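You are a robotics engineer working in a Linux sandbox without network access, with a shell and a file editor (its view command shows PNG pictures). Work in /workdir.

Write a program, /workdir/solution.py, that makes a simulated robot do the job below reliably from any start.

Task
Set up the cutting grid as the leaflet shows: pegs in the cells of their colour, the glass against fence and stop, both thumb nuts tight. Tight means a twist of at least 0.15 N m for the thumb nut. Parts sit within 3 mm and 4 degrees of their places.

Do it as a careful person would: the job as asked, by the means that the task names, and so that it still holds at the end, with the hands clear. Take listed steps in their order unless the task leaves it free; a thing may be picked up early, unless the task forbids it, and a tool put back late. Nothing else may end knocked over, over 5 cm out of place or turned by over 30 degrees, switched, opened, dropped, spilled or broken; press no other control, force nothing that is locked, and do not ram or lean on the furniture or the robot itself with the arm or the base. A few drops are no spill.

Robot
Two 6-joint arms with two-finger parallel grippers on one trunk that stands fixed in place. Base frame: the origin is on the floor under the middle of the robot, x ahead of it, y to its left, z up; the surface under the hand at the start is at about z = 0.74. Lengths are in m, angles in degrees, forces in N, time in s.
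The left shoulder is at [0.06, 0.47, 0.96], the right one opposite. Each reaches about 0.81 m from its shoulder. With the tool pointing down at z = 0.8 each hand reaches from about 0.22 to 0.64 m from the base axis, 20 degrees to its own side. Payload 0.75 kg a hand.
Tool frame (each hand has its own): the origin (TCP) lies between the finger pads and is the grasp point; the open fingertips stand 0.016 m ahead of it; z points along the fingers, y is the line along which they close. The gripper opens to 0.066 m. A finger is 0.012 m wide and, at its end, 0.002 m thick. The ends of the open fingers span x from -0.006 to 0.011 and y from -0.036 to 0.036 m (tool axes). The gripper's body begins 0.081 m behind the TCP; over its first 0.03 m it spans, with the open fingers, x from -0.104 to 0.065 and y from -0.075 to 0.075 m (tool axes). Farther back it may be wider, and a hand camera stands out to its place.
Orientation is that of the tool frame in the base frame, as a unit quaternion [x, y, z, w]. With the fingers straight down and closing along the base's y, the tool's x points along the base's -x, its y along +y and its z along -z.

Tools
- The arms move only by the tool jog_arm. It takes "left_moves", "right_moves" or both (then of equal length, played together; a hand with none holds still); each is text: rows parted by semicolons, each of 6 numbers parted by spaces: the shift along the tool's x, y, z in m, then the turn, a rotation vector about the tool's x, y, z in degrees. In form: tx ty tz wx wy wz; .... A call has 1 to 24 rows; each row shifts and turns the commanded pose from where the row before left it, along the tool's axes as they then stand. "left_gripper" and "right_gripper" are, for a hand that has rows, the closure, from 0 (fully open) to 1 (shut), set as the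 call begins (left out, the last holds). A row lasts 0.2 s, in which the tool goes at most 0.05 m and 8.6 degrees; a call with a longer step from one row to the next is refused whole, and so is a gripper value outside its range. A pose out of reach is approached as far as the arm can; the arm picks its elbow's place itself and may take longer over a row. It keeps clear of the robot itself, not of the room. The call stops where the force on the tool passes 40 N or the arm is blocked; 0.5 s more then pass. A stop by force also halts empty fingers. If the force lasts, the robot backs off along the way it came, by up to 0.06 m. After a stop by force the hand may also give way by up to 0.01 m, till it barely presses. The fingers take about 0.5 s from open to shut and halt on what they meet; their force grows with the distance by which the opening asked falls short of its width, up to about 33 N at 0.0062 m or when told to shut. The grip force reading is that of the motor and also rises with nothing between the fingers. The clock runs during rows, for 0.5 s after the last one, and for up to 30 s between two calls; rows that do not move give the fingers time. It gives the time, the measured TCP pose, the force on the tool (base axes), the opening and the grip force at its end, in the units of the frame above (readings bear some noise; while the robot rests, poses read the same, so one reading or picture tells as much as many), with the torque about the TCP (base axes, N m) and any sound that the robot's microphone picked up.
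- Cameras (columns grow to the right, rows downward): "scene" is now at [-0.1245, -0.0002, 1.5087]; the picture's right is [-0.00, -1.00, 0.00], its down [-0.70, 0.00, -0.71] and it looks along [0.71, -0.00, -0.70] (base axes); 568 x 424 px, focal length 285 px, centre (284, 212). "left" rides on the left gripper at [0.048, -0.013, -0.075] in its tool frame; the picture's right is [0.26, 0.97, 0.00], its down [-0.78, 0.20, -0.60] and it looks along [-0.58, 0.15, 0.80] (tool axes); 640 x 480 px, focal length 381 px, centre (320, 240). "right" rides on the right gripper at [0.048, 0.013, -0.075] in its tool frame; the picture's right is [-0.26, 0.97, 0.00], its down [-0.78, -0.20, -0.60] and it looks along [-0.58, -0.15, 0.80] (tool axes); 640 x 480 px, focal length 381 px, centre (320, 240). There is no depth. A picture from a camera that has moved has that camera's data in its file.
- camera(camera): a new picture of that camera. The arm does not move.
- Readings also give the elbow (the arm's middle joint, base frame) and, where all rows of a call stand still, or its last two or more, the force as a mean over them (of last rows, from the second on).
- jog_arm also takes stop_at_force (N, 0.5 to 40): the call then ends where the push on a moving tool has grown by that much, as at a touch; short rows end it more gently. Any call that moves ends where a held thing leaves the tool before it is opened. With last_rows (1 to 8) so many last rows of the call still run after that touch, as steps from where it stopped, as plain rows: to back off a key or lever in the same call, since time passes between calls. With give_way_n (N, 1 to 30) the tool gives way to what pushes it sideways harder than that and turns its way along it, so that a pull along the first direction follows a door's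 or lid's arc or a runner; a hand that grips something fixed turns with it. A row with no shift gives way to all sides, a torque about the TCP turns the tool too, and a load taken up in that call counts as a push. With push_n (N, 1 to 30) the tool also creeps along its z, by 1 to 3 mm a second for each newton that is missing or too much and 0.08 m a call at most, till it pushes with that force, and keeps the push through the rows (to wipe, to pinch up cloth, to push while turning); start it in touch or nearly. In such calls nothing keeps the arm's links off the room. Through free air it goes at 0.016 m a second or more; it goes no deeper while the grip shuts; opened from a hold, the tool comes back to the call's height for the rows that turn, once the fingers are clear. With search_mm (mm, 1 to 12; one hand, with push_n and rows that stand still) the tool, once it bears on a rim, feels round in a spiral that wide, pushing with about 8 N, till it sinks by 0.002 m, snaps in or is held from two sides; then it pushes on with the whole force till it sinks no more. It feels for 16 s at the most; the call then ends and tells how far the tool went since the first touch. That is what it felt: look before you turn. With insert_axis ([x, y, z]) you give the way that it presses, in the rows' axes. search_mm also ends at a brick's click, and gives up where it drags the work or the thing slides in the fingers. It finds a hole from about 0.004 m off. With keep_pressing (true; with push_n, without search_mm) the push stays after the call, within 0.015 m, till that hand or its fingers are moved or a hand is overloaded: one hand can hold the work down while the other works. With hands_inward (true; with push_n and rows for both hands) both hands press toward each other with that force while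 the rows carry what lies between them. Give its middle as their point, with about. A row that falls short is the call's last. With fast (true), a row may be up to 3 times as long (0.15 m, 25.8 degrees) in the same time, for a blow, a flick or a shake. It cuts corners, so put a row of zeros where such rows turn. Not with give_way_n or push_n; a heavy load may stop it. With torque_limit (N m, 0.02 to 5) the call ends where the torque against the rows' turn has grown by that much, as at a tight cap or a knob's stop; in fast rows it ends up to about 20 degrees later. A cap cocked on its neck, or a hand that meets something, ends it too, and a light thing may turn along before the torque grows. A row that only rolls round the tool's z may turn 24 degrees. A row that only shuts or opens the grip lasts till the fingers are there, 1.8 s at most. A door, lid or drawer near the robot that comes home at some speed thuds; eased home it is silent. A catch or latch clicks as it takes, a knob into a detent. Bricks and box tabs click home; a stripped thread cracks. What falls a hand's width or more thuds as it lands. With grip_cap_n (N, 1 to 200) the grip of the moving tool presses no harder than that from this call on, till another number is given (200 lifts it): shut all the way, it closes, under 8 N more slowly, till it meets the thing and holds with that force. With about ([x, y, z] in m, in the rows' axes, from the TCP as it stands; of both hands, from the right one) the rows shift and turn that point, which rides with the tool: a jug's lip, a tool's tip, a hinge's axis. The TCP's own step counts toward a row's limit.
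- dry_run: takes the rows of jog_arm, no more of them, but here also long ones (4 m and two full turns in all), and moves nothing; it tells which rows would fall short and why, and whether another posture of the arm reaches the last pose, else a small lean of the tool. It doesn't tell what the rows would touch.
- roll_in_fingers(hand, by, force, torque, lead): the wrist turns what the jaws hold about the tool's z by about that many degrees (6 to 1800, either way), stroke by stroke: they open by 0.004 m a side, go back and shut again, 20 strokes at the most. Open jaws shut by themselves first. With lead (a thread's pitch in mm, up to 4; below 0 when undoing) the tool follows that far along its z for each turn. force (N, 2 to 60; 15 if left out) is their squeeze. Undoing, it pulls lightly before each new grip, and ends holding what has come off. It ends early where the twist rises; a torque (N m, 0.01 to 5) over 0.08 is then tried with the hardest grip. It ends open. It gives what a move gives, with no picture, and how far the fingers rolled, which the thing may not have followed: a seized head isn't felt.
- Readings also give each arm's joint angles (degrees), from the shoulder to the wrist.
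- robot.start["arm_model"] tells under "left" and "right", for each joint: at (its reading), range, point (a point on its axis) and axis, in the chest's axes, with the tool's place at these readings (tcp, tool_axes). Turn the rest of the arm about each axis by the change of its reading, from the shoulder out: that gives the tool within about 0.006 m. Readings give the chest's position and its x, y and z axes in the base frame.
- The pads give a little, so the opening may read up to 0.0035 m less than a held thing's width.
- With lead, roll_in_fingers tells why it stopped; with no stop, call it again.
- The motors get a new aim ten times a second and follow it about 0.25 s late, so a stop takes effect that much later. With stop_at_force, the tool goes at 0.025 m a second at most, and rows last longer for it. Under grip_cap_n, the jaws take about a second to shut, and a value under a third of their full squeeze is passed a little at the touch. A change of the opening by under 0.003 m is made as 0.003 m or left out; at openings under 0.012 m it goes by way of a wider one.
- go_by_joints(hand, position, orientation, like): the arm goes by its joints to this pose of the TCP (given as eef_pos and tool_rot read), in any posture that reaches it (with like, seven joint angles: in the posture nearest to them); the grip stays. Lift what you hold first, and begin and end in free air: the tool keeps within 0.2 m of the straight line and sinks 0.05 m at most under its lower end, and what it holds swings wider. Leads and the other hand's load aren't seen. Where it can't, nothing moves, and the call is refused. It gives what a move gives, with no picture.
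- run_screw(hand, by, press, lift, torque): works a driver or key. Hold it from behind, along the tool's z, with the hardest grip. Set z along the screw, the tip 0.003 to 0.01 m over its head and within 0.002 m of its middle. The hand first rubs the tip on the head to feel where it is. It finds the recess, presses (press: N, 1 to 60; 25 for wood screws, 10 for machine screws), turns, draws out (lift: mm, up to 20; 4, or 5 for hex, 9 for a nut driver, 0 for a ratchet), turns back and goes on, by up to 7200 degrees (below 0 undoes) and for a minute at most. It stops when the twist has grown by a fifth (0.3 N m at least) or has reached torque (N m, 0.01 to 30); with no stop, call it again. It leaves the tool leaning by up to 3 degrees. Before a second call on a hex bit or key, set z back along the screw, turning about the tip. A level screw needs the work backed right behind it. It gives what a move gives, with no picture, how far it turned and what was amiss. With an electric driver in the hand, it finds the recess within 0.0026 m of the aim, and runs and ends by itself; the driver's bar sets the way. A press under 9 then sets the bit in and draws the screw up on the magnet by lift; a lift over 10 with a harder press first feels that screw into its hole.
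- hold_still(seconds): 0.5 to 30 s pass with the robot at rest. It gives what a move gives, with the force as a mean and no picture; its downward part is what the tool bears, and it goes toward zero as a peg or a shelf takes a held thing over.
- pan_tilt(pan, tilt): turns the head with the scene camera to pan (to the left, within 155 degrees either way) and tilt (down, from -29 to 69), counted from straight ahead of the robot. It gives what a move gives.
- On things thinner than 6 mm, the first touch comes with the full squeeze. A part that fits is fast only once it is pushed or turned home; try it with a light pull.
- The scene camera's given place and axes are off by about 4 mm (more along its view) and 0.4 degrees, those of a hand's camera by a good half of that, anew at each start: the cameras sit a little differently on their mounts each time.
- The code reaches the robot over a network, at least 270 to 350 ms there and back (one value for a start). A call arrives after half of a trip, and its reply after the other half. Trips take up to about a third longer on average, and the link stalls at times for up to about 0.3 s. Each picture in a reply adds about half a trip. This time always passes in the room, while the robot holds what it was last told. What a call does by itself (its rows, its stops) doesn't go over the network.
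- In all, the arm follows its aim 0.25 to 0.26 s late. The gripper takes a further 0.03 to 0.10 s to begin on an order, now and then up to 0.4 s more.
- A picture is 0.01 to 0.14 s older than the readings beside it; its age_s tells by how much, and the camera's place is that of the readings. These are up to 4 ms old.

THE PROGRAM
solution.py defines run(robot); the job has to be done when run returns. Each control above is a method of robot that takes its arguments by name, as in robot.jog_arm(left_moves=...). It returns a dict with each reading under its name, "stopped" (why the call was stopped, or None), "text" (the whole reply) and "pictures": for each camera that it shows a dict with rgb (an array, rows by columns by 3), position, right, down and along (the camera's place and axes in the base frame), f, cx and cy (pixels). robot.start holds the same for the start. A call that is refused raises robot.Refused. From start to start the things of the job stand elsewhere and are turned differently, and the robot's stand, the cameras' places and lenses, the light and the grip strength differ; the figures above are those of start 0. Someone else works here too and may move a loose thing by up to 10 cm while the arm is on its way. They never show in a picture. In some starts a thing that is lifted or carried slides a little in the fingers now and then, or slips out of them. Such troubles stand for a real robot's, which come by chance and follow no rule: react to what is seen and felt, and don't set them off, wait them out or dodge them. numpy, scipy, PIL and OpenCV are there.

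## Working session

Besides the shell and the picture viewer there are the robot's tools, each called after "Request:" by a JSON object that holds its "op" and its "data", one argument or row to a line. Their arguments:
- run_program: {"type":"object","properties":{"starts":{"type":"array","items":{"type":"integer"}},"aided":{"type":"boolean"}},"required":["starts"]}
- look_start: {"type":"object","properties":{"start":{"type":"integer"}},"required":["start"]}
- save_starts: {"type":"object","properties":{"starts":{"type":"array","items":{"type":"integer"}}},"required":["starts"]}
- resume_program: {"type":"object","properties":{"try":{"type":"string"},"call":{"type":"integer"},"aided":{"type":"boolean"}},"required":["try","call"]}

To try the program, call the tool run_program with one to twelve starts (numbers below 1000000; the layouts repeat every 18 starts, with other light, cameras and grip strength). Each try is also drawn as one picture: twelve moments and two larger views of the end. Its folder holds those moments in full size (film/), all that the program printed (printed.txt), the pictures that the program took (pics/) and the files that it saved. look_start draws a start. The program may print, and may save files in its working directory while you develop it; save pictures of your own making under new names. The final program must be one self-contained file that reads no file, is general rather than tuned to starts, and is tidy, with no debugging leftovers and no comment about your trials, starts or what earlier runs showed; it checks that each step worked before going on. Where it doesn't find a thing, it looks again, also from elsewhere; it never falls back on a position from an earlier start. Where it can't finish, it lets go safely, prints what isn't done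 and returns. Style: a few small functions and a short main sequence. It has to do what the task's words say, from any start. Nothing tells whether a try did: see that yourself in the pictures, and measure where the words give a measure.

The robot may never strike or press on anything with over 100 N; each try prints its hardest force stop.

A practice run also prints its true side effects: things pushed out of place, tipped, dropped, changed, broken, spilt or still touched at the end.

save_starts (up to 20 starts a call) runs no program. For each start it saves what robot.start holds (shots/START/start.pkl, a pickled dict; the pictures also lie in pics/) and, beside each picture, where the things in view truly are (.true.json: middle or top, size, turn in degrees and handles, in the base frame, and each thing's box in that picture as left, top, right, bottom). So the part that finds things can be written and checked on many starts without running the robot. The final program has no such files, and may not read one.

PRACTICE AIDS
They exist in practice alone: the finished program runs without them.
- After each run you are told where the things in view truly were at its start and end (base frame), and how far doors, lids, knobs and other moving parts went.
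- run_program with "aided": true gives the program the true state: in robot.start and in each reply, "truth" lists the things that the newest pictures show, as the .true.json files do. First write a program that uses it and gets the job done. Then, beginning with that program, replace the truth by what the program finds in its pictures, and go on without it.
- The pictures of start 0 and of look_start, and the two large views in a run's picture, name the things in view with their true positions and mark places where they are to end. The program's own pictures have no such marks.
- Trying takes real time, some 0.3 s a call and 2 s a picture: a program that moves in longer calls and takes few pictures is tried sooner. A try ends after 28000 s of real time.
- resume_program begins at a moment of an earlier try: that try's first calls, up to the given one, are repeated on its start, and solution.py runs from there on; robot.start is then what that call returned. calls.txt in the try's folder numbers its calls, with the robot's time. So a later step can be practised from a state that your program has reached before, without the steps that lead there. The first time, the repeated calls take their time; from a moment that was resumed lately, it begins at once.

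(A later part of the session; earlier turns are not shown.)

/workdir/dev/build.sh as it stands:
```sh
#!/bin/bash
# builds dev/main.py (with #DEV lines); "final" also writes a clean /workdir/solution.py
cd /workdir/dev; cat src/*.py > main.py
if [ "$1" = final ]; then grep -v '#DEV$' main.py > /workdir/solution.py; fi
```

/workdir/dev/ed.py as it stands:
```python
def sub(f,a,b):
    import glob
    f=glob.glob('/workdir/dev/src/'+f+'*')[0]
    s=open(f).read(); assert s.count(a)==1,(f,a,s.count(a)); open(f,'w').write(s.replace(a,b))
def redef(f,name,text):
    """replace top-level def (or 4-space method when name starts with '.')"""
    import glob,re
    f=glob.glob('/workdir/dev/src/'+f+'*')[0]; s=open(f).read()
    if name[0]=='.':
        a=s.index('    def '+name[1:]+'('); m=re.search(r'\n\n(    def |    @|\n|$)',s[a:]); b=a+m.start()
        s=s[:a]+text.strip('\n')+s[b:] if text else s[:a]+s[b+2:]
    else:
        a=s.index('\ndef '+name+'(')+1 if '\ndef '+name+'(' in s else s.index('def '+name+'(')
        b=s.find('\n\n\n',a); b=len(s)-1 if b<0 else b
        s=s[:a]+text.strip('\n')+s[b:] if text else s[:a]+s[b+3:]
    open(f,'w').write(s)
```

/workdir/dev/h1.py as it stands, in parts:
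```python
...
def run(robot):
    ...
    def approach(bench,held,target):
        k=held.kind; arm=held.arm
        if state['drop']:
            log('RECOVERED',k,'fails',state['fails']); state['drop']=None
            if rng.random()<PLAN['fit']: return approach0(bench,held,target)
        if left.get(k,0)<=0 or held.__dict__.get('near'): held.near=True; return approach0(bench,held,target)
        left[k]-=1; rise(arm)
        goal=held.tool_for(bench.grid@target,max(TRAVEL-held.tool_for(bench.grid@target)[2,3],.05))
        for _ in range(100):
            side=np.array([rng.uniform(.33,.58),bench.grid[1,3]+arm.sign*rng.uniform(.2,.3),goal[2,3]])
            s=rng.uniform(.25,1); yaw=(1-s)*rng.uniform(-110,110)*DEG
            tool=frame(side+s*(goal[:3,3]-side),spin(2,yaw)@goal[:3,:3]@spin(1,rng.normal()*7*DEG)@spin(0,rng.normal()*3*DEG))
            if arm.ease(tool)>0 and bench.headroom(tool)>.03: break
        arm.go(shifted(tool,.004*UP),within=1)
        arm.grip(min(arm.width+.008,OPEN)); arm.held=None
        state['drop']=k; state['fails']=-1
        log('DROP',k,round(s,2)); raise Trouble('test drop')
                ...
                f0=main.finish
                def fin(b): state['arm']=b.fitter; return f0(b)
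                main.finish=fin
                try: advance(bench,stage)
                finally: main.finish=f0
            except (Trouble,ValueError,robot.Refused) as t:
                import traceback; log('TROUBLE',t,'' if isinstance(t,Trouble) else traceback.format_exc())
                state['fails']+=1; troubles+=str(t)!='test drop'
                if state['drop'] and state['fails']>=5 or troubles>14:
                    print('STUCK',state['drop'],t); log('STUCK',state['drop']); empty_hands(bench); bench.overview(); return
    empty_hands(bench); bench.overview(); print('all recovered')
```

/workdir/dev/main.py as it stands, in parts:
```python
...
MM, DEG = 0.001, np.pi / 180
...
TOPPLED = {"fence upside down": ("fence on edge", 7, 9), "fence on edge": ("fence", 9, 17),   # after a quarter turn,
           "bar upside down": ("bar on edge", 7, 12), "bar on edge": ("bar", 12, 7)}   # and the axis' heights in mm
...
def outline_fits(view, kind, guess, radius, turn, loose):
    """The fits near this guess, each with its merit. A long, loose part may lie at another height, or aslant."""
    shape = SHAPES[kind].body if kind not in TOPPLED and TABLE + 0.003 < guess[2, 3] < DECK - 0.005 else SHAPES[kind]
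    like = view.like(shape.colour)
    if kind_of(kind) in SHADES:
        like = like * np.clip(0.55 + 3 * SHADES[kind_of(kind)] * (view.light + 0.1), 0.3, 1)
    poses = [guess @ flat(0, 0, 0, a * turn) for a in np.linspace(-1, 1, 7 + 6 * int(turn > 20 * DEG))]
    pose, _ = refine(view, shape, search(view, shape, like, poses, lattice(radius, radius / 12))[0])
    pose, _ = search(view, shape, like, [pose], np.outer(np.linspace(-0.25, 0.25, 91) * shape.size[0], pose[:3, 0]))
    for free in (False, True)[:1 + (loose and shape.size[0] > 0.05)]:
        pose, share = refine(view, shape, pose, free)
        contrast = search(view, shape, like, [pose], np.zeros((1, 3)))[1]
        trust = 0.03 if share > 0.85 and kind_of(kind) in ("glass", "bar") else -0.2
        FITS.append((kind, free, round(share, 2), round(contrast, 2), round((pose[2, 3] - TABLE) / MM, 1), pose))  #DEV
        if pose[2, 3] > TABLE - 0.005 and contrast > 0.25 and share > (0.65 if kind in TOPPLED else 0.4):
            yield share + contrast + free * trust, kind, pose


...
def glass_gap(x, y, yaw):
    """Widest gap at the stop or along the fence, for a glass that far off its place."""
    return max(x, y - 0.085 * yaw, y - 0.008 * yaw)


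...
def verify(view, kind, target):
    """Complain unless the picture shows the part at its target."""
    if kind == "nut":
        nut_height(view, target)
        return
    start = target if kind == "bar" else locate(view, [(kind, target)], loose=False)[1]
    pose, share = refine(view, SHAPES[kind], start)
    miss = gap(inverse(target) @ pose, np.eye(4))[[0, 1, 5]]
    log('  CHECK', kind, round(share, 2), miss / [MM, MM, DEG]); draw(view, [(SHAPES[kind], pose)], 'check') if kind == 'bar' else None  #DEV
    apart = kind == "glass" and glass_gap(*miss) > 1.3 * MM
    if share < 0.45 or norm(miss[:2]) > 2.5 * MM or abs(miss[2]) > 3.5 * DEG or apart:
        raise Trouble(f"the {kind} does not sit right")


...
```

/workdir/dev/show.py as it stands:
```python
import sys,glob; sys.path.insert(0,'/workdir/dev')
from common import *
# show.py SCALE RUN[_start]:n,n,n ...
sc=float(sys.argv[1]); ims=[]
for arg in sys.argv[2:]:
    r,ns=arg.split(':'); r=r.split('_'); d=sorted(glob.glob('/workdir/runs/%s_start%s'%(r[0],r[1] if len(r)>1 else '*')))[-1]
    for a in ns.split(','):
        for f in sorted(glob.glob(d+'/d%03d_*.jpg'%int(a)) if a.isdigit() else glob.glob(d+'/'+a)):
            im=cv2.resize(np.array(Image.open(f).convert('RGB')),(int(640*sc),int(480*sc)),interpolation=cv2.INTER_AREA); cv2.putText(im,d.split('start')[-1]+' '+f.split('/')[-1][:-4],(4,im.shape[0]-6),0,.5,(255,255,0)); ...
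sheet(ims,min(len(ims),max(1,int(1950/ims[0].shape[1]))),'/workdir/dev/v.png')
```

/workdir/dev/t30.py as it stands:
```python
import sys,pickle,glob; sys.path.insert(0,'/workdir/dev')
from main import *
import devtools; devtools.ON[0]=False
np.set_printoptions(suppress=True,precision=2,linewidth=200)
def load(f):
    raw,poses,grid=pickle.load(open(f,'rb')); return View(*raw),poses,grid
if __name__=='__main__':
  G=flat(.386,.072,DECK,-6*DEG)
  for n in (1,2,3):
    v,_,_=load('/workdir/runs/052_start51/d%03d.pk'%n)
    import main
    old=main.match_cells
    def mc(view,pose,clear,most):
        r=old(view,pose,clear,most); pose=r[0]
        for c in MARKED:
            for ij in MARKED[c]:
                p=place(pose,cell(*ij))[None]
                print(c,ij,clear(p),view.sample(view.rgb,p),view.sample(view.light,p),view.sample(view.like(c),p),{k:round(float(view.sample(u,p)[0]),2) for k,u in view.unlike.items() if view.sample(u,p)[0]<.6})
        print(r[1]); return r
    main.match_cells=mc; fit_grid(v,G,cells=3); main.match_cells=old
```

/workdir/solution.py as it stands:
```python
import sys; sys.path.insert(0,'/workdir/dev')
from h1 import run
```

```bash
cd /workdir/dev; cat > /tmp/x.py <<'EOF'
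from ed import *
sub('g','yield share + contrast + free * trust, kind, pose','yield share + contrast + free * trust - 0.02 * (kind in TOPPLED), kind, pose')
sub('i','glass_gap(*miss) > 1.3 * MM','glass_gap(*miss) > 1.5 * MM')
EOF
PYTHONPATH=. python /tmp/x.py && ./build.sh; sed -i "s/spin(0,rng.normal()\*3\*DEG)/spin(0,rng.normal()*PLAN.get('roll',3)*DEG)/" h1.py; echo '{"seed":3,"drops":{"fence":3},"fit":0.0,"stages":1,"roll":10}' > h1.json; sed -i "s/state\['fails'\]>=5/state['fails']>=6/" h1.py; python -c "import main"
```

```text
(no output)
```

Request:
{"op": "run_program", "data": {
  "starts": [143],
  "aided": true
}}

```text
start 143: the program ran to its end; ended at 1068 s after 505 calls; force stops 0; side effects: none; picture: runs/061_start143/film.png
truly, at the start (base frame, m): waffle cutting grid middle [0.469, 0.105, 0.748], turned -92.0 degrees; squaring fence middle [0.339, 0.326, 0.752], turned -109.0 degrees; glass stop middle [0.315, 0.232, 0.753], turned -126.0 degrees; bar foot middle [0.288, 0.046, 0.757], turned 153.0 degrees; bar foot middle [0.27, -0.151, 0.757], turned -125.0 degrees; long teal glass strip middle [0.559, 0.384, 0.759], turned -72.0 degrees; guide bar middle [0.388, -0.157, 0.747], turned -168.0 degrees; thumb nut middle [0.515, -0.112, 0.748], turned 20.0 degrees; thumb nut middle [0.531, -0.234, 0.748], turned 112.0 degrees
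truly, at the end (base frame, m): waffle cutting grid middle [0.453, 0.053, 0.748], turned -92.0 degrees; squaring fence middle [0.451, 0.299, 0.749], turned -4.0 degrees; glass stop middle [0.456, 0.17, 0.759], turned -92.0 degrees; bar foot middle [0.288, 0.046, 0.757], turned 153.0 degrees; bar foot middle [0.27, -0.151, 0.757], turned -125.0 degrees; long teal glass strip middle [0.559, 0.384, 0.759], turned -72.0 degrees; guide bar middle [0.416, -0.396, 0.747], turned 90.0 degrees; thumb nut middle [0.292, -0.482, 0.748], turned -95.0 degrees; thumb nut middle [0.408, -0.325, 0.748], turned 67.0 degrees; strip rest middle [0.559, 0.384, 0.749], turned -72.0 degrees
STUCK fence the fence upside down is not where it was seen
```

```bash
cd /workdir/dev; W=210 ./lx 061 143 'DROP fence' 0 150 1 | grep -v -E 'scene|survey|press|contrast|grid fit|miss|in hand' | sed 's/stop\[[^]]*\]//' | head -90
```

```text
DROP fence 0.61
TROUBLE test drop 
TRUTH grid(469 105 -92) TILT fence 95 at [0.409, 0.281, 0.759] 
===== job fence left [0.41 0.28] [0.43 0.19]
  locate fence on edge True 0.91 0.87 12.5 [  0.83  -3.59  12.51  -1.88  16.41 167.67] ('fence', True, np.float64(0.76), np.float64(0.73), np.float64(-1.8)) [d020]
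  grasp 3.5 along -0.014 pitch 0 [-21.01  37.68 104.35 -18.25  35.16  59.27] None 0.091
  locate fence on edge False 0.89 0.94 12.4 [ 0.59  1.45 -0.16  0.   -0.04 -0.19] [d021]
  at grasp [-0.83  1.53  0.61  0.08  0.12  0.15] [ 1.1 -0.6  4.8] raised 0.0
  gripped fence on edge 0.0128 [ 0.    0.01  0.   -0.03  0.   -0.07] row -3.715641394557515 [d022]
===== turn over fence on edge [ 0.4  -0.05] -90 [-75.69  64.58  60.93  98.43  78.4  -36.37] [ 48.59  45.41  53.4    0.    81.18 -41.41]
  locate fence False 0.97 0.97 160.0 [ 1.71 -2.9   0.    0.    0.   -0.34] [d023]
  at grasp [-0.19 -0.41 -3.5  -0.73  0.77 -0.12] [-3.7 -4.   0.8] raised 0.0
  at grasp [ 0.1  -0.49  0.28 -0.55  0.29 -0.04] [ 0.1 -0.5  4.4] raised 0.0
  gripped fence 0.0169 [ 0.   -0.24  0.   -0.26 -0.    0.02] row -8.913771312115124 [d024]
===== aside fence False [ 0.42 -0.47]
TRUTH grid(469 105 -92) 
===== job fence right [ 0.42 -0.47] [0.43 0.19]
===== slide [-0.03 -0.24  0.  ] from [0.47 0.1 ] blocking ['bar', 'nut', 'nut']
  locate bar True 0.99 0.91 1.0 [ 3.31 -1.86  1.04  1.93 -1.69  0.86] ('bar upside down', False, np.float64(0.73), np.float64(0.67), np.float64(0.0)) [d026]
  grasp 3.2 along -0.0 pitch 0 [ 42.95  47.65  85.32   0.4   44.48 -60.19] None 0.098
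  locate bar True 1.0 0.96 1.9 [ 0.41 -1.58  0.84 -0.52  0.47 -1.08] [d027]
  at grasp [-1.94 -2.4   0.11 -0.38  0.4  -0.03] [-3.7 -3.2  4. ] raised 0.0
  gripped bar 0.0236 [ 0.    1.95  0.   -0.45  0.    0.35] row -2.355307848780424 [d028]
===== aside bar False [ 0.42 -0.39]
TRUTH grid(469 105 -92) 
===== job fence right [ 0.42 -0.47] [0.43 0.19]
===== slide [-0.04 -0.24  0.  ] from [0.47 0.1 ] blocking ['nut', 'nut']
  locate nut False 0.77 0.55 0.0 [ 3.21  0.55  0.   -0.   -0.    4.63] [d030]
  grasp 4.0 along -0.001 pitch 10 [38.19 64.92 50.79 -0.76 54.31  3.95] None 0.091
  locate nut False 0.7 0.63 0.0 [ 0.61  0.43  0.   -0.   -0.    0.55] [d031]
  at grasp [-1.03 -1.14  0.1  -0.32  0.35  0.35] [-9.3 -6.3  2. ] raised 0.0
  gripped nut 0.025 [ 0.   -0.61  0.    0.    0.    0.  ] row 4.294653732973236 [d032]
  hole [-2.64  0.08  7.31] 1.0
===== aside nut False [ 0.3  -0.48]
TRUTH grid(469 105 -92) 
===== job fence right [ 0.42 -0.47] [0.43 0.19]
===== slide [-0.04 -0.24  0.  ] from [0.47 0.1 ] blocking ['nut']
  locate nut False 0.69 0.58 0.0 [  3.43   1.7    0.     0.    -0.   -22.68] [d034]
  grasp 3.0 along -0.0 pitch 0 [ 26.48  61.69  56.96   0.    61.35 -10.84] None 0.103
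  locate nut False 0.78 0.79 0.0 [ 0.16  0.7   0.   -0.   -0.   -0.39] [d035]
  at grasp [ 0.32  1.03  0.37  0.33 -0.5  -0.21] [0.4 0.2 3.9] raised 0.0
  cross grip False 0.0253
  cross grip False 0.025
  cross grip False 0.0263
  cross grip True 0.025
  gripped nut 0.025 [ 0.   -0.19  0.    0.    0.    0.  ] row nan [d036]
  hole [-5.16 -0.23  2.71] 0.83 [d037]
TROUBLE the nut has slipped in the fingers 
===== aside nut False [ 0.42 -0.32]
TRUTH grid(469 105 -92) 
===== job fence right [ 0.42 -0.47] [0.43 0.19]
===== slide [-0.03 -0.24  0.  ] from [0.47 0.1 ] blocking []
  in cell [-2.55  0.51  0.23 -0.32 -0.17  0.3 ] [2.5 1.3 5.9]
  slid 0.0202 [-0.2   4.99  0.54  0.3   0.21  0.13] [11.5  8.3 -2. ]
TRUTH grid(433 -130 -91) 
===== job fence right [ 0.42 -0.47] [ 0.4  -0.05]
  locate fence False 0.88 0.99 0.0 [ 1.79  2.74  0.    0.   -0.   -0.18] ('fence upside down', True, np.float64(0.88), np.float64(0.94), np.float64(1.5)) [d042]
  grasp 0.4 along -0.014 pitch 0 [  0.03  34.43 109.83   0.    35.73   0.21] [ 50.78  58.91  59.38   0.08  61.66 -37.89] 0.11
  locate fence False 0.99 0.99 0.0 [ 0.59  0.18  0.    0.   -0.   -0.16] [d043]
  at grasp [-0.96  0.82  0.11 -0.16  0.35  0.09] [ 0.7 -0.3  3.4] raised 0.0
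  gripped fence 0.0168 [0.   0.61 0.   0.04 0.   0.13] row 2.1828736373396342 [d044]
RECOVERED fence fails 1
DROP fence 0.36
TROUBLE test drop 
TRUTH grid(433 -130 -91) TILT fence 90 at [0.45, -0.314, 0.749] 
===== job fence right [ 0.45 -0.31] [ 0.39 -0.05]
  locate fence on edge False 0.86 0.88 0.0 [  6.51   1.     0.     0.    -0.   177.15] ('fence', True, np.float64(0.57), np.float64(0.66), np.float64(9.2)) [d047]
  grasp 3.5 along -0.014 pitch 0 [23.51 44.78 91.64  0.   43.57 56.36] None 0.101
  locate fence on edge False 0.73 0.99 0.0 [-0.22 -1.12  0.   -0.   -0.    0.11] [d048]
  at grasp [-0.76 -0.71  0.13  0.33 -0.01 -0.06] [-3.3 -0.6  4.7] raised 0.0
  gripped fence on edge 0.0128 [ 0.   -1.15  0.   -0.27  0.   -0.11] row 3.862724045644776 [d049]
===== turn over fence on edge [0.32 0.1 ] 30 [ 47.09  64.44  61.23 100.16  76.2  -36.9 ] [-50.34  33.68  72.94   0.    73.38 -80.34]
```

```bash
cd /workdir/dev; W=230 ./lx 061 143 'DROP fence' 0 250 3 | grep -v -E 'scene|survey|press|contrast|grid fit|miss|in hand' | sed 's/stop\[[^]]*\]//; s/np.float64//g' | head -70
```

```text
DROP fence 0.43
TROUBLE test drop 
TRUTH grid(453 53 -92) TILT fence 90 at [0.515, 0.226, 0.749] 
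===== job fence left [0.52 0.22] [0.41 0.13]
  locate fence on edge False 0.98 0.98 -0.0 [ 0.69 -1.28 -0.    0.    0.    1.93] ('fence', True, (0.93), (0.92), (4.4)) [d061]
  grasp 3.4 along 0.014 pitch 0 [-29.28  57.16  66.48  -0.    56.37 -25.21] None 0.101
  no fit ('fence on edge', False, (0.0), (0.0), (-0.0)) ('fence on edge', True, (0.0), (0.0), (-0.0)) [d062]
TROUBLE the fence on edge is not where it was seen 
TRUTH grid(453 53 -92) TILT fence 90 at [0.451, 0.299, 0.749] 
===== job fence left [0.45 0.3 ] [0.41 0.13]
  locate fence upside down False 0.91 0.95 0.0 [ 6.37 -1.51  0.    0.   -0.   -4.31] ('fence', True, (0.93), (0.92), (-0.3)) [d065]
  grasp 5.1 along -0.036 pitch 0 [-25.67  41.58  98.49   0.    39.93 -21.36] None 0.1
  no fit ('fence upside down', False, (0.27), (0.45), (0.0)) ('fence upside down', False, (0.27), (0.45), (0.0)) [d066]
TROUBLE the fence upside down is not where it was seen 
TRUTH grid(453 53 -92) TILT fence 90 at [0.451, 0.299, 0.749] 
===== job fence left [0.45 0.3 ] [0.41 0.13]
  locate fence upside down False 0.89 0.94 0.0 [ 1.81 -1.33  0.    0.   -0.   -4.33] ('fence', True, (0.93), (0.92), (-0.2)) [d069]
  grasp 5.1 along -0.036 pitch 0 [-25.66  41.57  98.51   0.    39.91 -21.33] None 0.1
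  no fit ('fence upside down', False, (0.23), (0.46), (0.0)) ('fence upside down', False, (0.23), (0.46), (0.0)) [d070]
TROUBLE the fence upside down is not where it was seen 
TRUTH grid(453 53 -92) TILT fence 90 at [0.451, 0.299, 0.749] 
===== job fence left [0.45 0.3 ] [0.41 0.13]
  locate fence upside down False 0.86 0.94 0.0 [ 5.46 -1.44  0.    0.   -0.   -4.31] ('fence', True, (0.92), (0.92), (-0.3)) [d073]
  grasp 5.1 along -0.036 pitch 0 [-25.68  41.56  98.54   0.    39.9  -21.38] None 0.1
  no fit ('fence upside down', False, (0.28), (0.47), (0.0)) ('fence upside down', False, (0.28), (0.47), (0.0)) [d074]
TROUBLE the fence upside down is not where it was seen 
TRUTH grid(453 53 -92) TILT fence 90 at [0.451, 0.299, 0.749] 
===== job fence left [0.45 0.3 ] [0.41 0.13]
  locate fence upside down False 0.88 0.95 0.0 [ 6.56 -1.66  0.    0.   -0.   -4.29] ('fence on edge', True, (0.92), (0.94), (4.3)) [d077]
  grasp 5.1 along -0.036 pitch 0 [-25.67  41.65  98.34   0.    40.   -21.38] None 0.1
  no fit ('fence upside down', True, (0.36), (0.41), (2.2)) ('fence upside down', True, (0.36), (0.41), (2.2)) [d078]
TROUBLE the fence upside down is not where it was seen 
TRUTH grid(453 53 -92) TILT fence 90 at [0.451, 0.299, 0.749] 
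===== job fence left [0.45 0.3 ] [0.41 0.13]
  locate fence upside down False 0.86 0.95 0.0 [ 6.1  -1.5   0.    0.   -0.   -4.33] ('fence', True, (0.92), (0.92), (-0.4)) [d081]
  grasp 5.1 along -0.036 pitch 0 [-25.72  41.55  98.55   0.    39.9  -21.4 ] None 0.1
  no fit ('fence upside down', False, (0.33), (0.48), (0.0)) ('fence upside down', False, (0.33), (0.48), (-0.0)) [d082]
TROUBLE the fence upside down is not where it was seen 
STUCK fence
TRUTH grid(453 53 -92) TILT fence 90 at [0.451, 0.299, 0.749] 
```

```bash
cd /workdir/dev; python t62.py fence 061_143_65 061_143_61; cp v.png v2.png; python show.py .75 061_143:23,24,65,66; grep -c . ../runs/061_start143/log.txt; W=230 ./lx 061 143 'turn over' 0 12 2 | grep -v press
```

```text
465
===== turn over fence on edge [0.32 0.1 ] 30 [ 47.09  64.44  61.23 100.16  76.2  -36.9 ] [-50.34  33.68  72.94   0.    73.38 -80.34]
  locate fence False 1.0 0.84 160.0 [-1.19 -1.05 -0.   -0.   -0.    0.22] [d050]
  at grasp [ 0.07  0.59  0.38  0.53  0.37 -0.02] [ 1.6 -1.7  3.6] raised 0.0
  gripped fence 0.0168 [ 0.    0.76  0.   -0.51  0.    0.02] row -3.9103135665059923 [d051]
===== aside fence False [0.42 0.48]
TRUTH grid(433 -130 -91) stop[-117 1 -10 0]
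  grid contrast 1.0
  survey [0.15 0.19 0.38]
  scene fence [(array([0.42, 0.48]), 1.61)]
  scene foot [(array([0.29, 0.04]), 1.86), (array([ 0.27, -0.15]), 1.82)]
```

View /workdir/dev/v2.png

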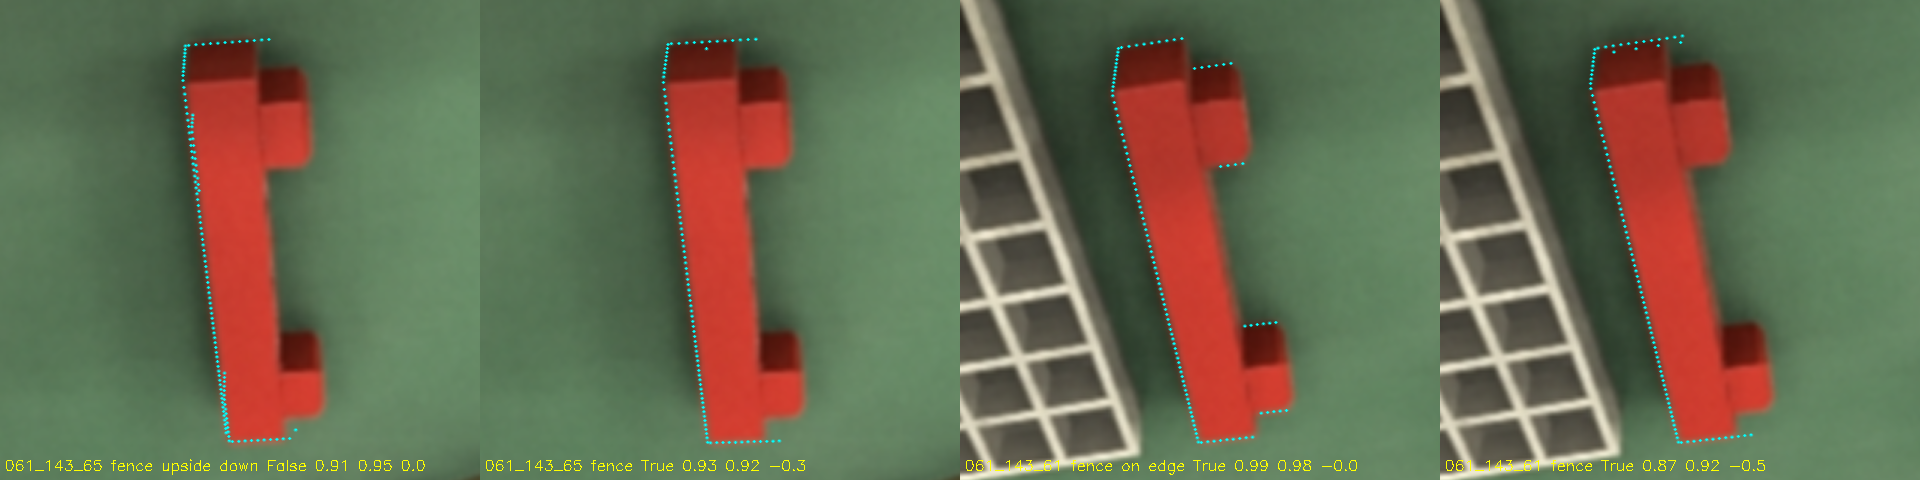

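View /workdir/dev/v.png

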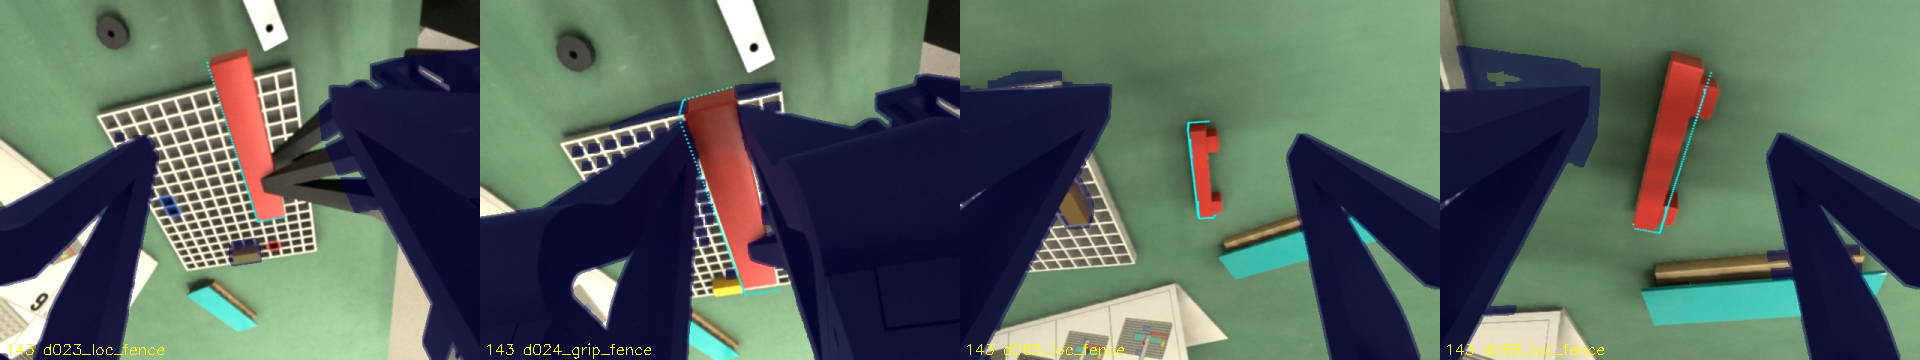

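```bash
cd /workdir/dev; ls; wc -l src/*.py; cat h1.json; cat build.sh
```

```text
__pycache__
build.sh
cal0.pkl
cal12.pkl
cal4.pkl
cal5.pkl
cn
common.py
dbg.py
devtools.py
ed.py
h1.json
h1.py
kin.py
lay.py
lg
lib0.py
ls_
lx
main.py
plot.py
sheet0.png
sheet1.png
sheet2.png
show.py
solution_055.py
src
src_054
src_056
src_060
stub.py
t1.py
t10.py
t11.py
t12.py
t13.py
t14.py
t15.py
t16.py
t17.py
t2.py
t20.py
t21.py
t22.py
t23.py
t24.py
t3.py
t30.py
t31.py
t32.py
t33.py
t34.py
t35.py
t36.py
t4.py
t5.py
t50.py
t51.py
t52.py
t53.py
t54.py
t55.py
t6.py
t60.py
t61.py
t62.py
t63.py
t7.py
t8.py
t9.py
v.png
v2.png
vis0.py
x1.py
x2.py
   87 src/a_base.py
  184 src/b_arm.py
  112 src/c_view.py
   98 src/d_grid.py
  125 src/e_parts.py
   87 src/f_cal.py
  188 src/g_hand.py
   55 src/h_drag.py
  204 src/i_fit.py
  173 src/j_scene.py
  261 src/k_plan.py
 1574 total
{"seed":3,"drops":{"fence":3},"fit":0.0,"stages":1,"roll":10}
#!/bin/bash
# builds dev/main.py (with #DEV lines); "final" also writes a clean /workdir/solution.py
cd /workdir/dev; cat src/*.py > main.py
if [ "$1" = final ]; then grep -v '#DEV$' main.py > /workdir/solution.py; fi
```

```bash
cd /workdir/dev; cat src/a_base.py src/b_arm.py src/c_view.py
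```

```text
"""Set up the glass cutting grid as its leaflet shows.

Both arms first calibrate themselves on the grid's lattice. Each part is then found by
the scene camera, measured by a hand camera, measured again in the fingers and steered
onto its place. Poses are 4x4 matrices; lengths are in m and angles in radians.
"""
import itertools

import cv2
import numpy as np
from scipy.ndimage import map_coordinates
from scipy.optimize import least_squares
from scipy.spatial.transform import Rotation

MM, DEG = 0.001, np.pi / 180
UP = np.array([0.0, 0.0, 1.0])
TABLE = 0.74
from devtools import log, draw  #DEV


class Trouble(Exception):
    """A step did not work out; the scene has to be looked at again."""


# ---------------------------------------------------------------- geometry

def frame(position=(0, 0, 0), rotation=np.eye(3)):
    pose = np.eye(4)
    pose[:3, :3], pose[:3, 3] = rotation, position
    return pose


def spin(axis, angle):
    """Rotation matrix about axis 0, 1 or 2."""
    c, s, i, j = np.cos(angle), np.sin(angle), (axis + 1) % 3, (axis + 2) % 3
    matrix = np.eye(3)
    matrix[i, i], matrix[i, j], matrix[j, i], matrix[j, j] = c, -s, s, c
    return matrix


def flat(x, y, z, yaw=0.0):
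    return frame((x, y, z), spin(2, yaw))


def nudge(step):
    """Pose from a shift and a rotation vector."""
    return frame(step[:3], cv2.Rodrigues(np.array(step[3:], float))[0])


def inverse(pose):
    return frame(-pose[:3, :3].T @ pose[:3, 3], pose[:3, :3].T)


def gap(a, b):
    """Shift and rotation vector that lead from pose b to pose a, in base axes."""
    return np.r_[a[:3, 3] - b[:3, 3], Rotation.from_matrix(a[:3, :3] @ b[:3, :3].T).as_rotvec()]


def place(pose, points):
    return np.asarray(points) @ pose[:3, :3].T + pose[:3, 3]


def shifted(pose, shift):
    return frame(pose[:3, 3] + shift, pose[:3, :3])


def yaw_of(pose):
    return np.arctan2(pose[1, 0], pose[0, 0])


def wrap(angle, period=2 * np.pi):
    return (angle + period / 2) % period - period / 2


def norm(vector):
    return np.linalg.norm(vector, axis=-1)


def pointing(heading, pitch=0.0):
    """Tool orientation: camera facing the heading, fingers leaning that way by pitch."""
    return spin(2, heading) @ spin(1, np.pi - pitch)


def corners(low, high):
    return np.array(list(itertools.product(*zip(low, high))), float)


# ---------------------------------------------------------------- arms

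TIP = 0.016                                              # fingertips ahead of the TCP
HEEL, TOE = 0.009, -0.005                                 # their two corners along the tool's x
OPEN = 0.066
DOWN = frame(rotation=pointing(0))
NEAREST = 0.24                                           # x at which the gripper meets the robot's deck
LENS = np.array([47.7, -12.5, -75.0]) * MM               # the left hand's camera in its tool frame
PLAY = np.array([[-0.12, -2.0, -0.6, -0.1, -0.12, -0.15],   # command minus joint angle at
                 [0.12, -0.1, 0.0, 0.1, 0.12, 0.15]]) * DEG   # which a joint moves down / up
SLACK = np.array([0.03, 0.04, 0.05, 0.1, 0.1, 0.15]) * DEG   # errors not worth a correction


class Arm:
    """One arm: kinematics, calibration and moves that make up for joint friction."""

    def __init__(self, robot, side):
        self.robot, self.side = robot, side
        self.sign = 1 if side == "left" else -1
        model = robot.start["arm_model"][side]
        points = np.array(model["point"] + [model["tcp"]])[[1, 3, 5, 7]]
        self.shoulder = points[0] + robot.start["chest position"]
        self.links = norm(np.diff(points, axis=0))
        self.offsets, self.mount = np.zeros(6), np.eye(4)
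        picture = robot.start["pictures"][side]
        self.read(robot.start)
        tool, camera = self.forward(self.q), camera_pose(picture)
        self.lens = frame(LENS * [1, self.sign, 1], tool[:3, :3].T @ camera[:3, :3])
        self.bias = gap(camera, tool @ self.lens)[:3]
        self.white = white_level(picture)
        self.aim, self.play, self.held, self.parked = self.q.copy(), PLAY.copy(), None, False

    def forward(self, q):
        upper = spin(2, q[0]) @ spin(1, q[1])
        fore = upper @ spin(1, q[2])
        hand = fore @ spin(2, q[3]) @ spin(1, q[4]) @ spin(2, q[5])
        return frame(self.shoulder + self.links @ [upper[:, 2], fore[:, 2], hand[:, 2]], hand)

    def joints(self, pose):
        upper, fore, hand = self.links
        x, y, z = wrist = pose[:3, 3] - hand * pose[:3, 2] - self.shoulder
        elbow = np.arccos(np.clip((wrist @ wrist - upper**2 - fore**2) / (2 * upper * fore), -1, 1))
        lift = np.arctan2(np.hypot(x, y), z) - np.arctan2(fore * np.sin(elbow), upper + fore * np.cos(elbow))
        waist = np.arctan2(y, x)
        r = (spin(2, waist) @ spin(1, lift + elbow)).T @ pose[:3, :3]
        return np.array([waist, lift, elbow, np.arctan2(r[1, 2], r[0, 2]),
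                         np.arccos(np.clip(r[2, 2], -1, 1)), np.arctan2(r[2, 1], -r[2, 0])])

    def ease(self, pose, roll=75 * DEG):
        """Angle by which the tightest joint stays inside its useful range."""
        q = self.joints(pose) - self.offsets
        room = place(self.forward(q), (0, 0, -0.1))[0] - NEAREST
        return min(q[2] - 22 * DEG, 140 * DEG - q[2], roll - abs(q[3]),
                   q[4] - 20 * DEG, 115 * DEG - q[4], 160 * DEG - abs(q[5]), 15 * room)

    def least_x(self):
        """How near the tool truly comes to the robot, which keeps clear of itself by its readings."""
        q = self.joints(frame((NEAREST, 0, 0.8), pointing(0)))
        return place(self.forward(q + self.offsets), (0, 0, -0.1))[0]

    def bearing(self, point):
        return np.arctan2(point[1] - self.shoulder[1], point[0] - self.shoulder[0])

    @property
    def pose(self):
        return self.forward(self.q + self.offsets)

    def read(self, reply):
        rotation = Rotation.from_quat(reply[self.side + "_tool_rot"]).as_matrix()
        self.q = self.joints(frame(reply[self.side + "_eef_pos"], rotation))
        self.force = np.array(reply[self.side + "_wrist_force"])
        self.width = reply[self.side + "_width"]
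        self.twist = reply[self.side + "_ft_torque"][2]
        self.posture = list(reply[self.side + "_joint angles"])

    def jog(self, path, **options):
        """Command these joint vectors, one row each. False if the arm was stopped."""
        poses, self.parked = [self.forward(q) for q in [self.aim, *path]], False
        steps = [gap(inverse(a) @ b, np.eye(4)) for a, b in zip(poses, poses[1:])]
        rows = [" ".join(f"{v:.6f}" for v in (*s[:3], *s[3:] / DEG)) for s in steps]
        for first in range(0, len(rows), 24):
            reply = self.robot.jog_arm(**{self.side + "_moves": ";".join(rows[first:first + 24])}, **options)
            self.read(reply)
            print(self.side, len(rows), 'aim', (np.array(path[-1]) / DEG).round(2), 'lag', ((path[-1] - self.q) / DEG).round(2), (self.pose[:3, 3] / MM).round(1), self.force, self.twist, self.width, options, reply['stopped'], reply['text'][reply['text'].index('head pan'):].split('\n')[1:], file=open('jog.txt', 'a'))  #DEV
            if reply["stopped"] or "out of reach" in reply["text"]:
                self.aim = self.q.copy()
                return False
            self.aim = np.array(path[:first + 24][-1])
        return True

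    def line(self, first, last, step):
        """Joint vectors that take the TCP straight from first to last, within the arm's reach."""
        begin, end = self.forward(first)[:3, 3], self.forward(last)[:3, 3]
        turn = np.abs(last - first)
        angle = min(turn.sum(), turn[[0, 3, 5]].sum() + abs((last - first)[[1, 2, 4]].sum()) + turn[4])
        count = int(max(norm(end - begin) / step, angle / (7.5 * DEG))) + 1
        path = []
        for share in np.arange(1, count) / count:
            pose = self.forward(first + share * (last - first))
            pose[:3, 3] = begin + share * (end - begin)
            wrist = pose[:3, 3] - self.links[2] * pose[:3, 2] - self.shoulder
            excess = max(norm(wrist) - 0.99 * self.links[:2].sum(), 0)
            path.append(self.joints(shifted(pose, -excess * wrist * [1, 1, 0] / norm(wrist[:2]))))
        return path + [last]

    def move(self, pose, step=0.035, **options):
        """One straight move, each joint commanded as far ahead as its friction needs."""
        before, goal = self.q, self.joints(pose) - self.offsets
        way, lag = goal - before, self.aim - before
        low, high = self.play + np.outer([0.12, -0.12], self.play[1] - self.play[0])
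        lead = np.where(way > 0, np.maximum(high, lag), np.minimum(low, lag))
        lead = np.where(np.abs(way) > 1.5 * DEG, np.where(way > 0, self.play[1], self.play[0]), lead)
        first, aim = (np.where(np.abs(way) > SLACK, q + lead, self.aim) for q in (before, goal))
        if not self.jog(self.line(self.aim, first, 0.03) + self.line(first, aim, step) + [aim] * 2, **options):
            return False
        for j in (1, 2):
            if abs(way[j]) > 1.5 * DEG and abs(self.q[j] - goal[j]) < 1.2 * DEG:
                self.play[int(way[j] > 0), j] += 0.7 * (goal[j] - self.q[j])
        return True

    def slopes(self):
        """Change of the fingertips' x, y, z and yaw with each joint."""
        tips = [self.forward(self.q + 1e-4 * row) @ frame((0, 0, TIP)) for row in np.eye(7, 6)]
        return np.array([gap(tip, tips[6])[[0, 1, 2, 5]] for tip in tips[:6]]).T / 1e-4

    def sink(self, depth, aside=(0, 0, 0)):
        """Command the fingertips down and aside (x, y, yaw), sparing the sticky waist and elbow."""
        slopes, step = self.slopes(), np.zeros(6)
        step[[1, 3, 4, 5]] = np.linalg.solve(slopes[:, [1, 3, 4, 5]], np.insert(np.float64(aside), 2, -depth))
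        if depth >= 0 and step[1] < SLACK[1]:
            step[1], step[3:] = 0, np.linalg.solve(slopes[[0, 1, 3], 3:], aside)
        first = self.aim.copy()
        if step[1] > 0:
            first[1] = max(first[1], self.q[1] + self.play[1, 1] - 0.25 * DEG)
        self.jog([first] + self.line(first, first + step, 0.003) + [first + step] * 2)

    def trim(self, pose):
        """A small step toward a pose that is no higher than the tool."""
        miss = gap(pose @ frame((0, 0, TIP)), self.pose @ frame((0, 0, TIP)))
        self.sink(max(-miss[2], 0), miss[[0, 1, 5]])

    def circle(self, first, last, twist, depth=0.0):
        """Wrist spiral between these radii, twisting to and fro and sinking by that depth."""
        share = np.arange(1, 22) / 21
        angles, radii = share * 6 * np.pi, first + share * (last - first)
        steps = np.c_[radii * np.cos(angles), radii * np.sin(angles), -depth * share, twist * np.sin(angles * 1.4)]
        steps = np.r_[steps, [(0, 0, -depth, 0)] * 2]
        path, slopes = np.tile(self.aim, (len(steps), 1)), self.slopes()
        path[:, [1, 3, 4, 5]] += np.linalg.solve(slopes[:, [1, 3, 4, 5]], steps.T).T
        self.jog(list(path))

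    def reset(self, pose):
        """Go to a pose by an absolute order, so that the command is known exactly again."""
        aim = self.joints(pose) - self.offsets
        order = self.forward(aim)
        self.read(self.robot.go_by_joints(hand=self.side, position=order[:3, 3].tolist(), like=self.posture,
                                          orientation=Rotation.from_matrix(order[:3, :3]).as_quat().tolist()))
        self.aim = aim

    def go(self, pose, within=0.004, tries=6, **options):
        """Move through free air and correct until the TCP is that close."""
        for _ in range(tries):
            if not self.move(pose, **options):
                raise Trouble(f"the {self.side} arm was stopped on its way")
            miss = gap(pose, self.pose)
            if norm(miss[:3]) < within and norm(miss[3:]) < max(within * 6, 0.3 * DEG):
                break

    def grip(self, width, rows=4, **options):
        closure = float(np.clip(1 - width / OPEN, 0, 1))
        self.jog([self.aim] * rows, **{self.side + "_gripper": closure}, **options)

    def roll(self, angle, step=22 * DEG, wait=0, **options):
        """Turn the last joint alone to this angle. False if the twist stopped it."""
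        angles = np.linspace(self.aim[5], angle, int(abs(angle - self.aim[5]) / step) + 2)[1:]
        return self.jog([self.aim] * wait + [np.r_[self.aim[:5], a] for a in angles], **options)

    def look(self):
        picture = self.robot.camera(camera=self.side)["pictures"][self.side]
        q = self.joints(shifted(camera_pose(picture), -self.bias) @ inverse(self.lens))
        self.q, tool = q, self.forward(q + self.offsets)
        return View(picture, tool @ self.lens @ self.mount, self.white, tool, self.width)


# ---------------------------------------------------------------- pictures

PALETTE = {"table": (-0.27, -0.18), "grey": (0, 0), "wood": (0.28, -0.36), "red": (0.9, -0.09),
           "yellow": (0.15, -0.9), "blue": (-0.37, 0.54), "teal": (-1.0, 0)}   # log R/G and log B/G
FINGER = np.r_[corners((-6, 0, 16), (11, 6, 16)), corners((-15, 0, -70), (25, 36, -36))] * MM


def camera_pose(picture):
    axes = np.c_[picture["right"], picture["down"], picture["along"]]
    return frame(picture["position"], Rotation.from_matrix(axes).as_matrix())


def white_level(picture):
    """Log colour that a grey as bright as the green table has in this camera."""
    level = np.log(cv2.GaussianBlur(np.float32(picture["rgb"]), (0, 0), 1) + 8).reshape(-1, 3)
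    green = (level[:, 1] - level[:, [0, 2]].max(1)) * (level[:, 1] > 4)
    return np.median(level[green > max(0.08, np.quantile(green, 0.97) / 2)], 0) - np.insert(PALETTE["table"], 1, 0)


class View:
    """A picture with the pose of its camera and a mask of what the fingers hide."""

    def __init__(self, picture, camera, white, tool=None, width=0):
        self.rgb = cv2.GaussianBlur(np.float32(picture["rgb"]), (0, 0), 0.7 if tool is not None else 0.4)
        self.focal, self.centre = picture["f"], np.array([picture["cx"], picture["cy"]]) - 0.5
        self.camera, self.tool = camera, tool
        self.raw = (picture, camera, white, tool, width)  #DEV
        level = np.float32(np.log(self.rgb + 8) - white)
        self.light, tint = level.mean(2), level[..., ::2] - level[..., 1:2]
        self.unlike = {name: norm(tint - np.float32(value)) for name, value in PALETTE.items()}
        self.hidden = np.zeros(self.light.shape, np.uint8)
        if tool is not None:
            fingers = [place(tool, (FINGER + [0, width / 2, 0]) * [1, side, 1]) for side in (1, -1)]
            near = cv2.dilate(self.cover(fingers), np.ones((25, 25)))
            dull = self.like("grey") + self.like("table") + self.like("wood") > 0.5
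            dark = cv2.morphologyEx(np.uint8(dull & (self.light < -0.4)), cv2.MORPH_CLOSE, np.ones((3, 3)))
            self.hidden = cv2.dilate(cv2.morphologyEx(dark, cv2.MORPH_OPEN, np.ones((7, 7))) & near, np.ones((7, 7)))

    def like(self, colour, rivals=PALETTE):
        """Map from 0 to 1 of how surely each pixel has this colour and not a rival one."""
        rival = np.min([self.unlike[name] for name in rivals if name != colour], 0)
        return np.clip(0.5 + 4 * (rival - self.unlike[colour]), 0, 1)

    def pixels(self, points):
        local = place(inverse(self.camera), points)
        return self.focal * local[..., :2] / np.maximum(local[..., 2:], 0.002) + self.centre

    def ground(self, uv, height):
        """Points at this height that these pixels show."""
        rays = np.c_[(uv - self.centre) / self.focal, np.ones(len(uv))] @ self.camera[:3, :3].T
        return self.camera[:3, 3] + rays * (height - self.camera[2, 3]) / np.minimum(rays[:, 2:], -1e-3)

    def cover(self, solids):
        """Mask of the pixels that these convex solids cover."""
        mask = np.zeros(self.light.shape, np.uint8)
        for points in solids:
            cv2.fillConvexPoly(mask, cv2.convexHull(np.int32(self.pixels(points) * 16)), 1, shift=4)
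        return mask

    def disk(self, diameter):
        """Mask as wide as a thing of this diameter on the table in the middle of the picture."""
        pixels = self.focal * diameter * self.camera[2, 2] / (TABLE - self.camera[2, 3])
        return cv2.getStructuringElement(cv2.MORPH_ELLIPSE, (int(pixels) | 1,) * 2)

    def sample(self, image, points):
        return pick(image, self.pixels(points))

    def clear(self, uv):
        inside = (uv > 3).all(-1) & (uv < np.array(self.hidden.shape[::-1]) - 4).all(-1)
        return inside & (pick(self.hidden, uv, 0) == 0)

    def sees(self, points):
        return self.clear(self.pixels(points))

    def rates(self, pose, points, directions):
        """Picture normals of edges of a model, and their pixel shift per nudge of its pose."""
        local = place(inverse(self.camera) @ pose, points)
        rotation = (inverse(self.camera) @ pose)[:3, :3]
        plane = np.cross(local, directions @ rotation.T)
        plane /= np.maximum(norm(plane[:, :2]), 1e-9)[:, None]
        pull = self.focal / local[:, 2:] * plane @ rotation
        return plane[:, :2], np.c_[pull, np.cross(points, pull)]


def pick(image, uv, order=1):
    if image.ndim == 3:
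        return np.stack([pick(image[..., k], uv, order) for k in range(image.shape[2])], -1)
    return map_coordinates(image, [uv[..., 1], uv[..., 0]], order=order, mode="nearest")


def grow(mask, pixels):
    return cv2.dilate(mask, np.ones((2 * pixels + 1,) * 2))


def peak(response, offsets):
    """Place and height of the maximum in each row, between the samples."""
    k = np.clip(response.argmax(1), 1, len(offsets) - 2)
    left, top, right = (response[np.arange(len(k)), k + d] for d in (-1, 0, 1))
    between = np.clip((left - right) / np.minimum(2 * (left - 2 * top + right), -1e-9), -1, 1)
    return offsets[k] + between * (offsets[1] - offsets[0]), top * (top >= np.maximum(left, right))


def robust_step(rates, shifts, weights, scale, stiffness, home):
    """Nudge that explains most of the pixel shifts, held by springs toward the nudge home."""
    step = np.zeros(6)
    for width in (1, 1, 0.6, 0.4, 0.4):
        w = weights / (1 + ((shifts - rates @ step) / np.maximum(scale * width, 0.5))**2)**2
        step = np.linalg.solve(rates.T @ (rates * w[:, None]) + np.diag(stiffness),
                               rates.T @ (w * shifts) + stiffness * home)
    return step
```

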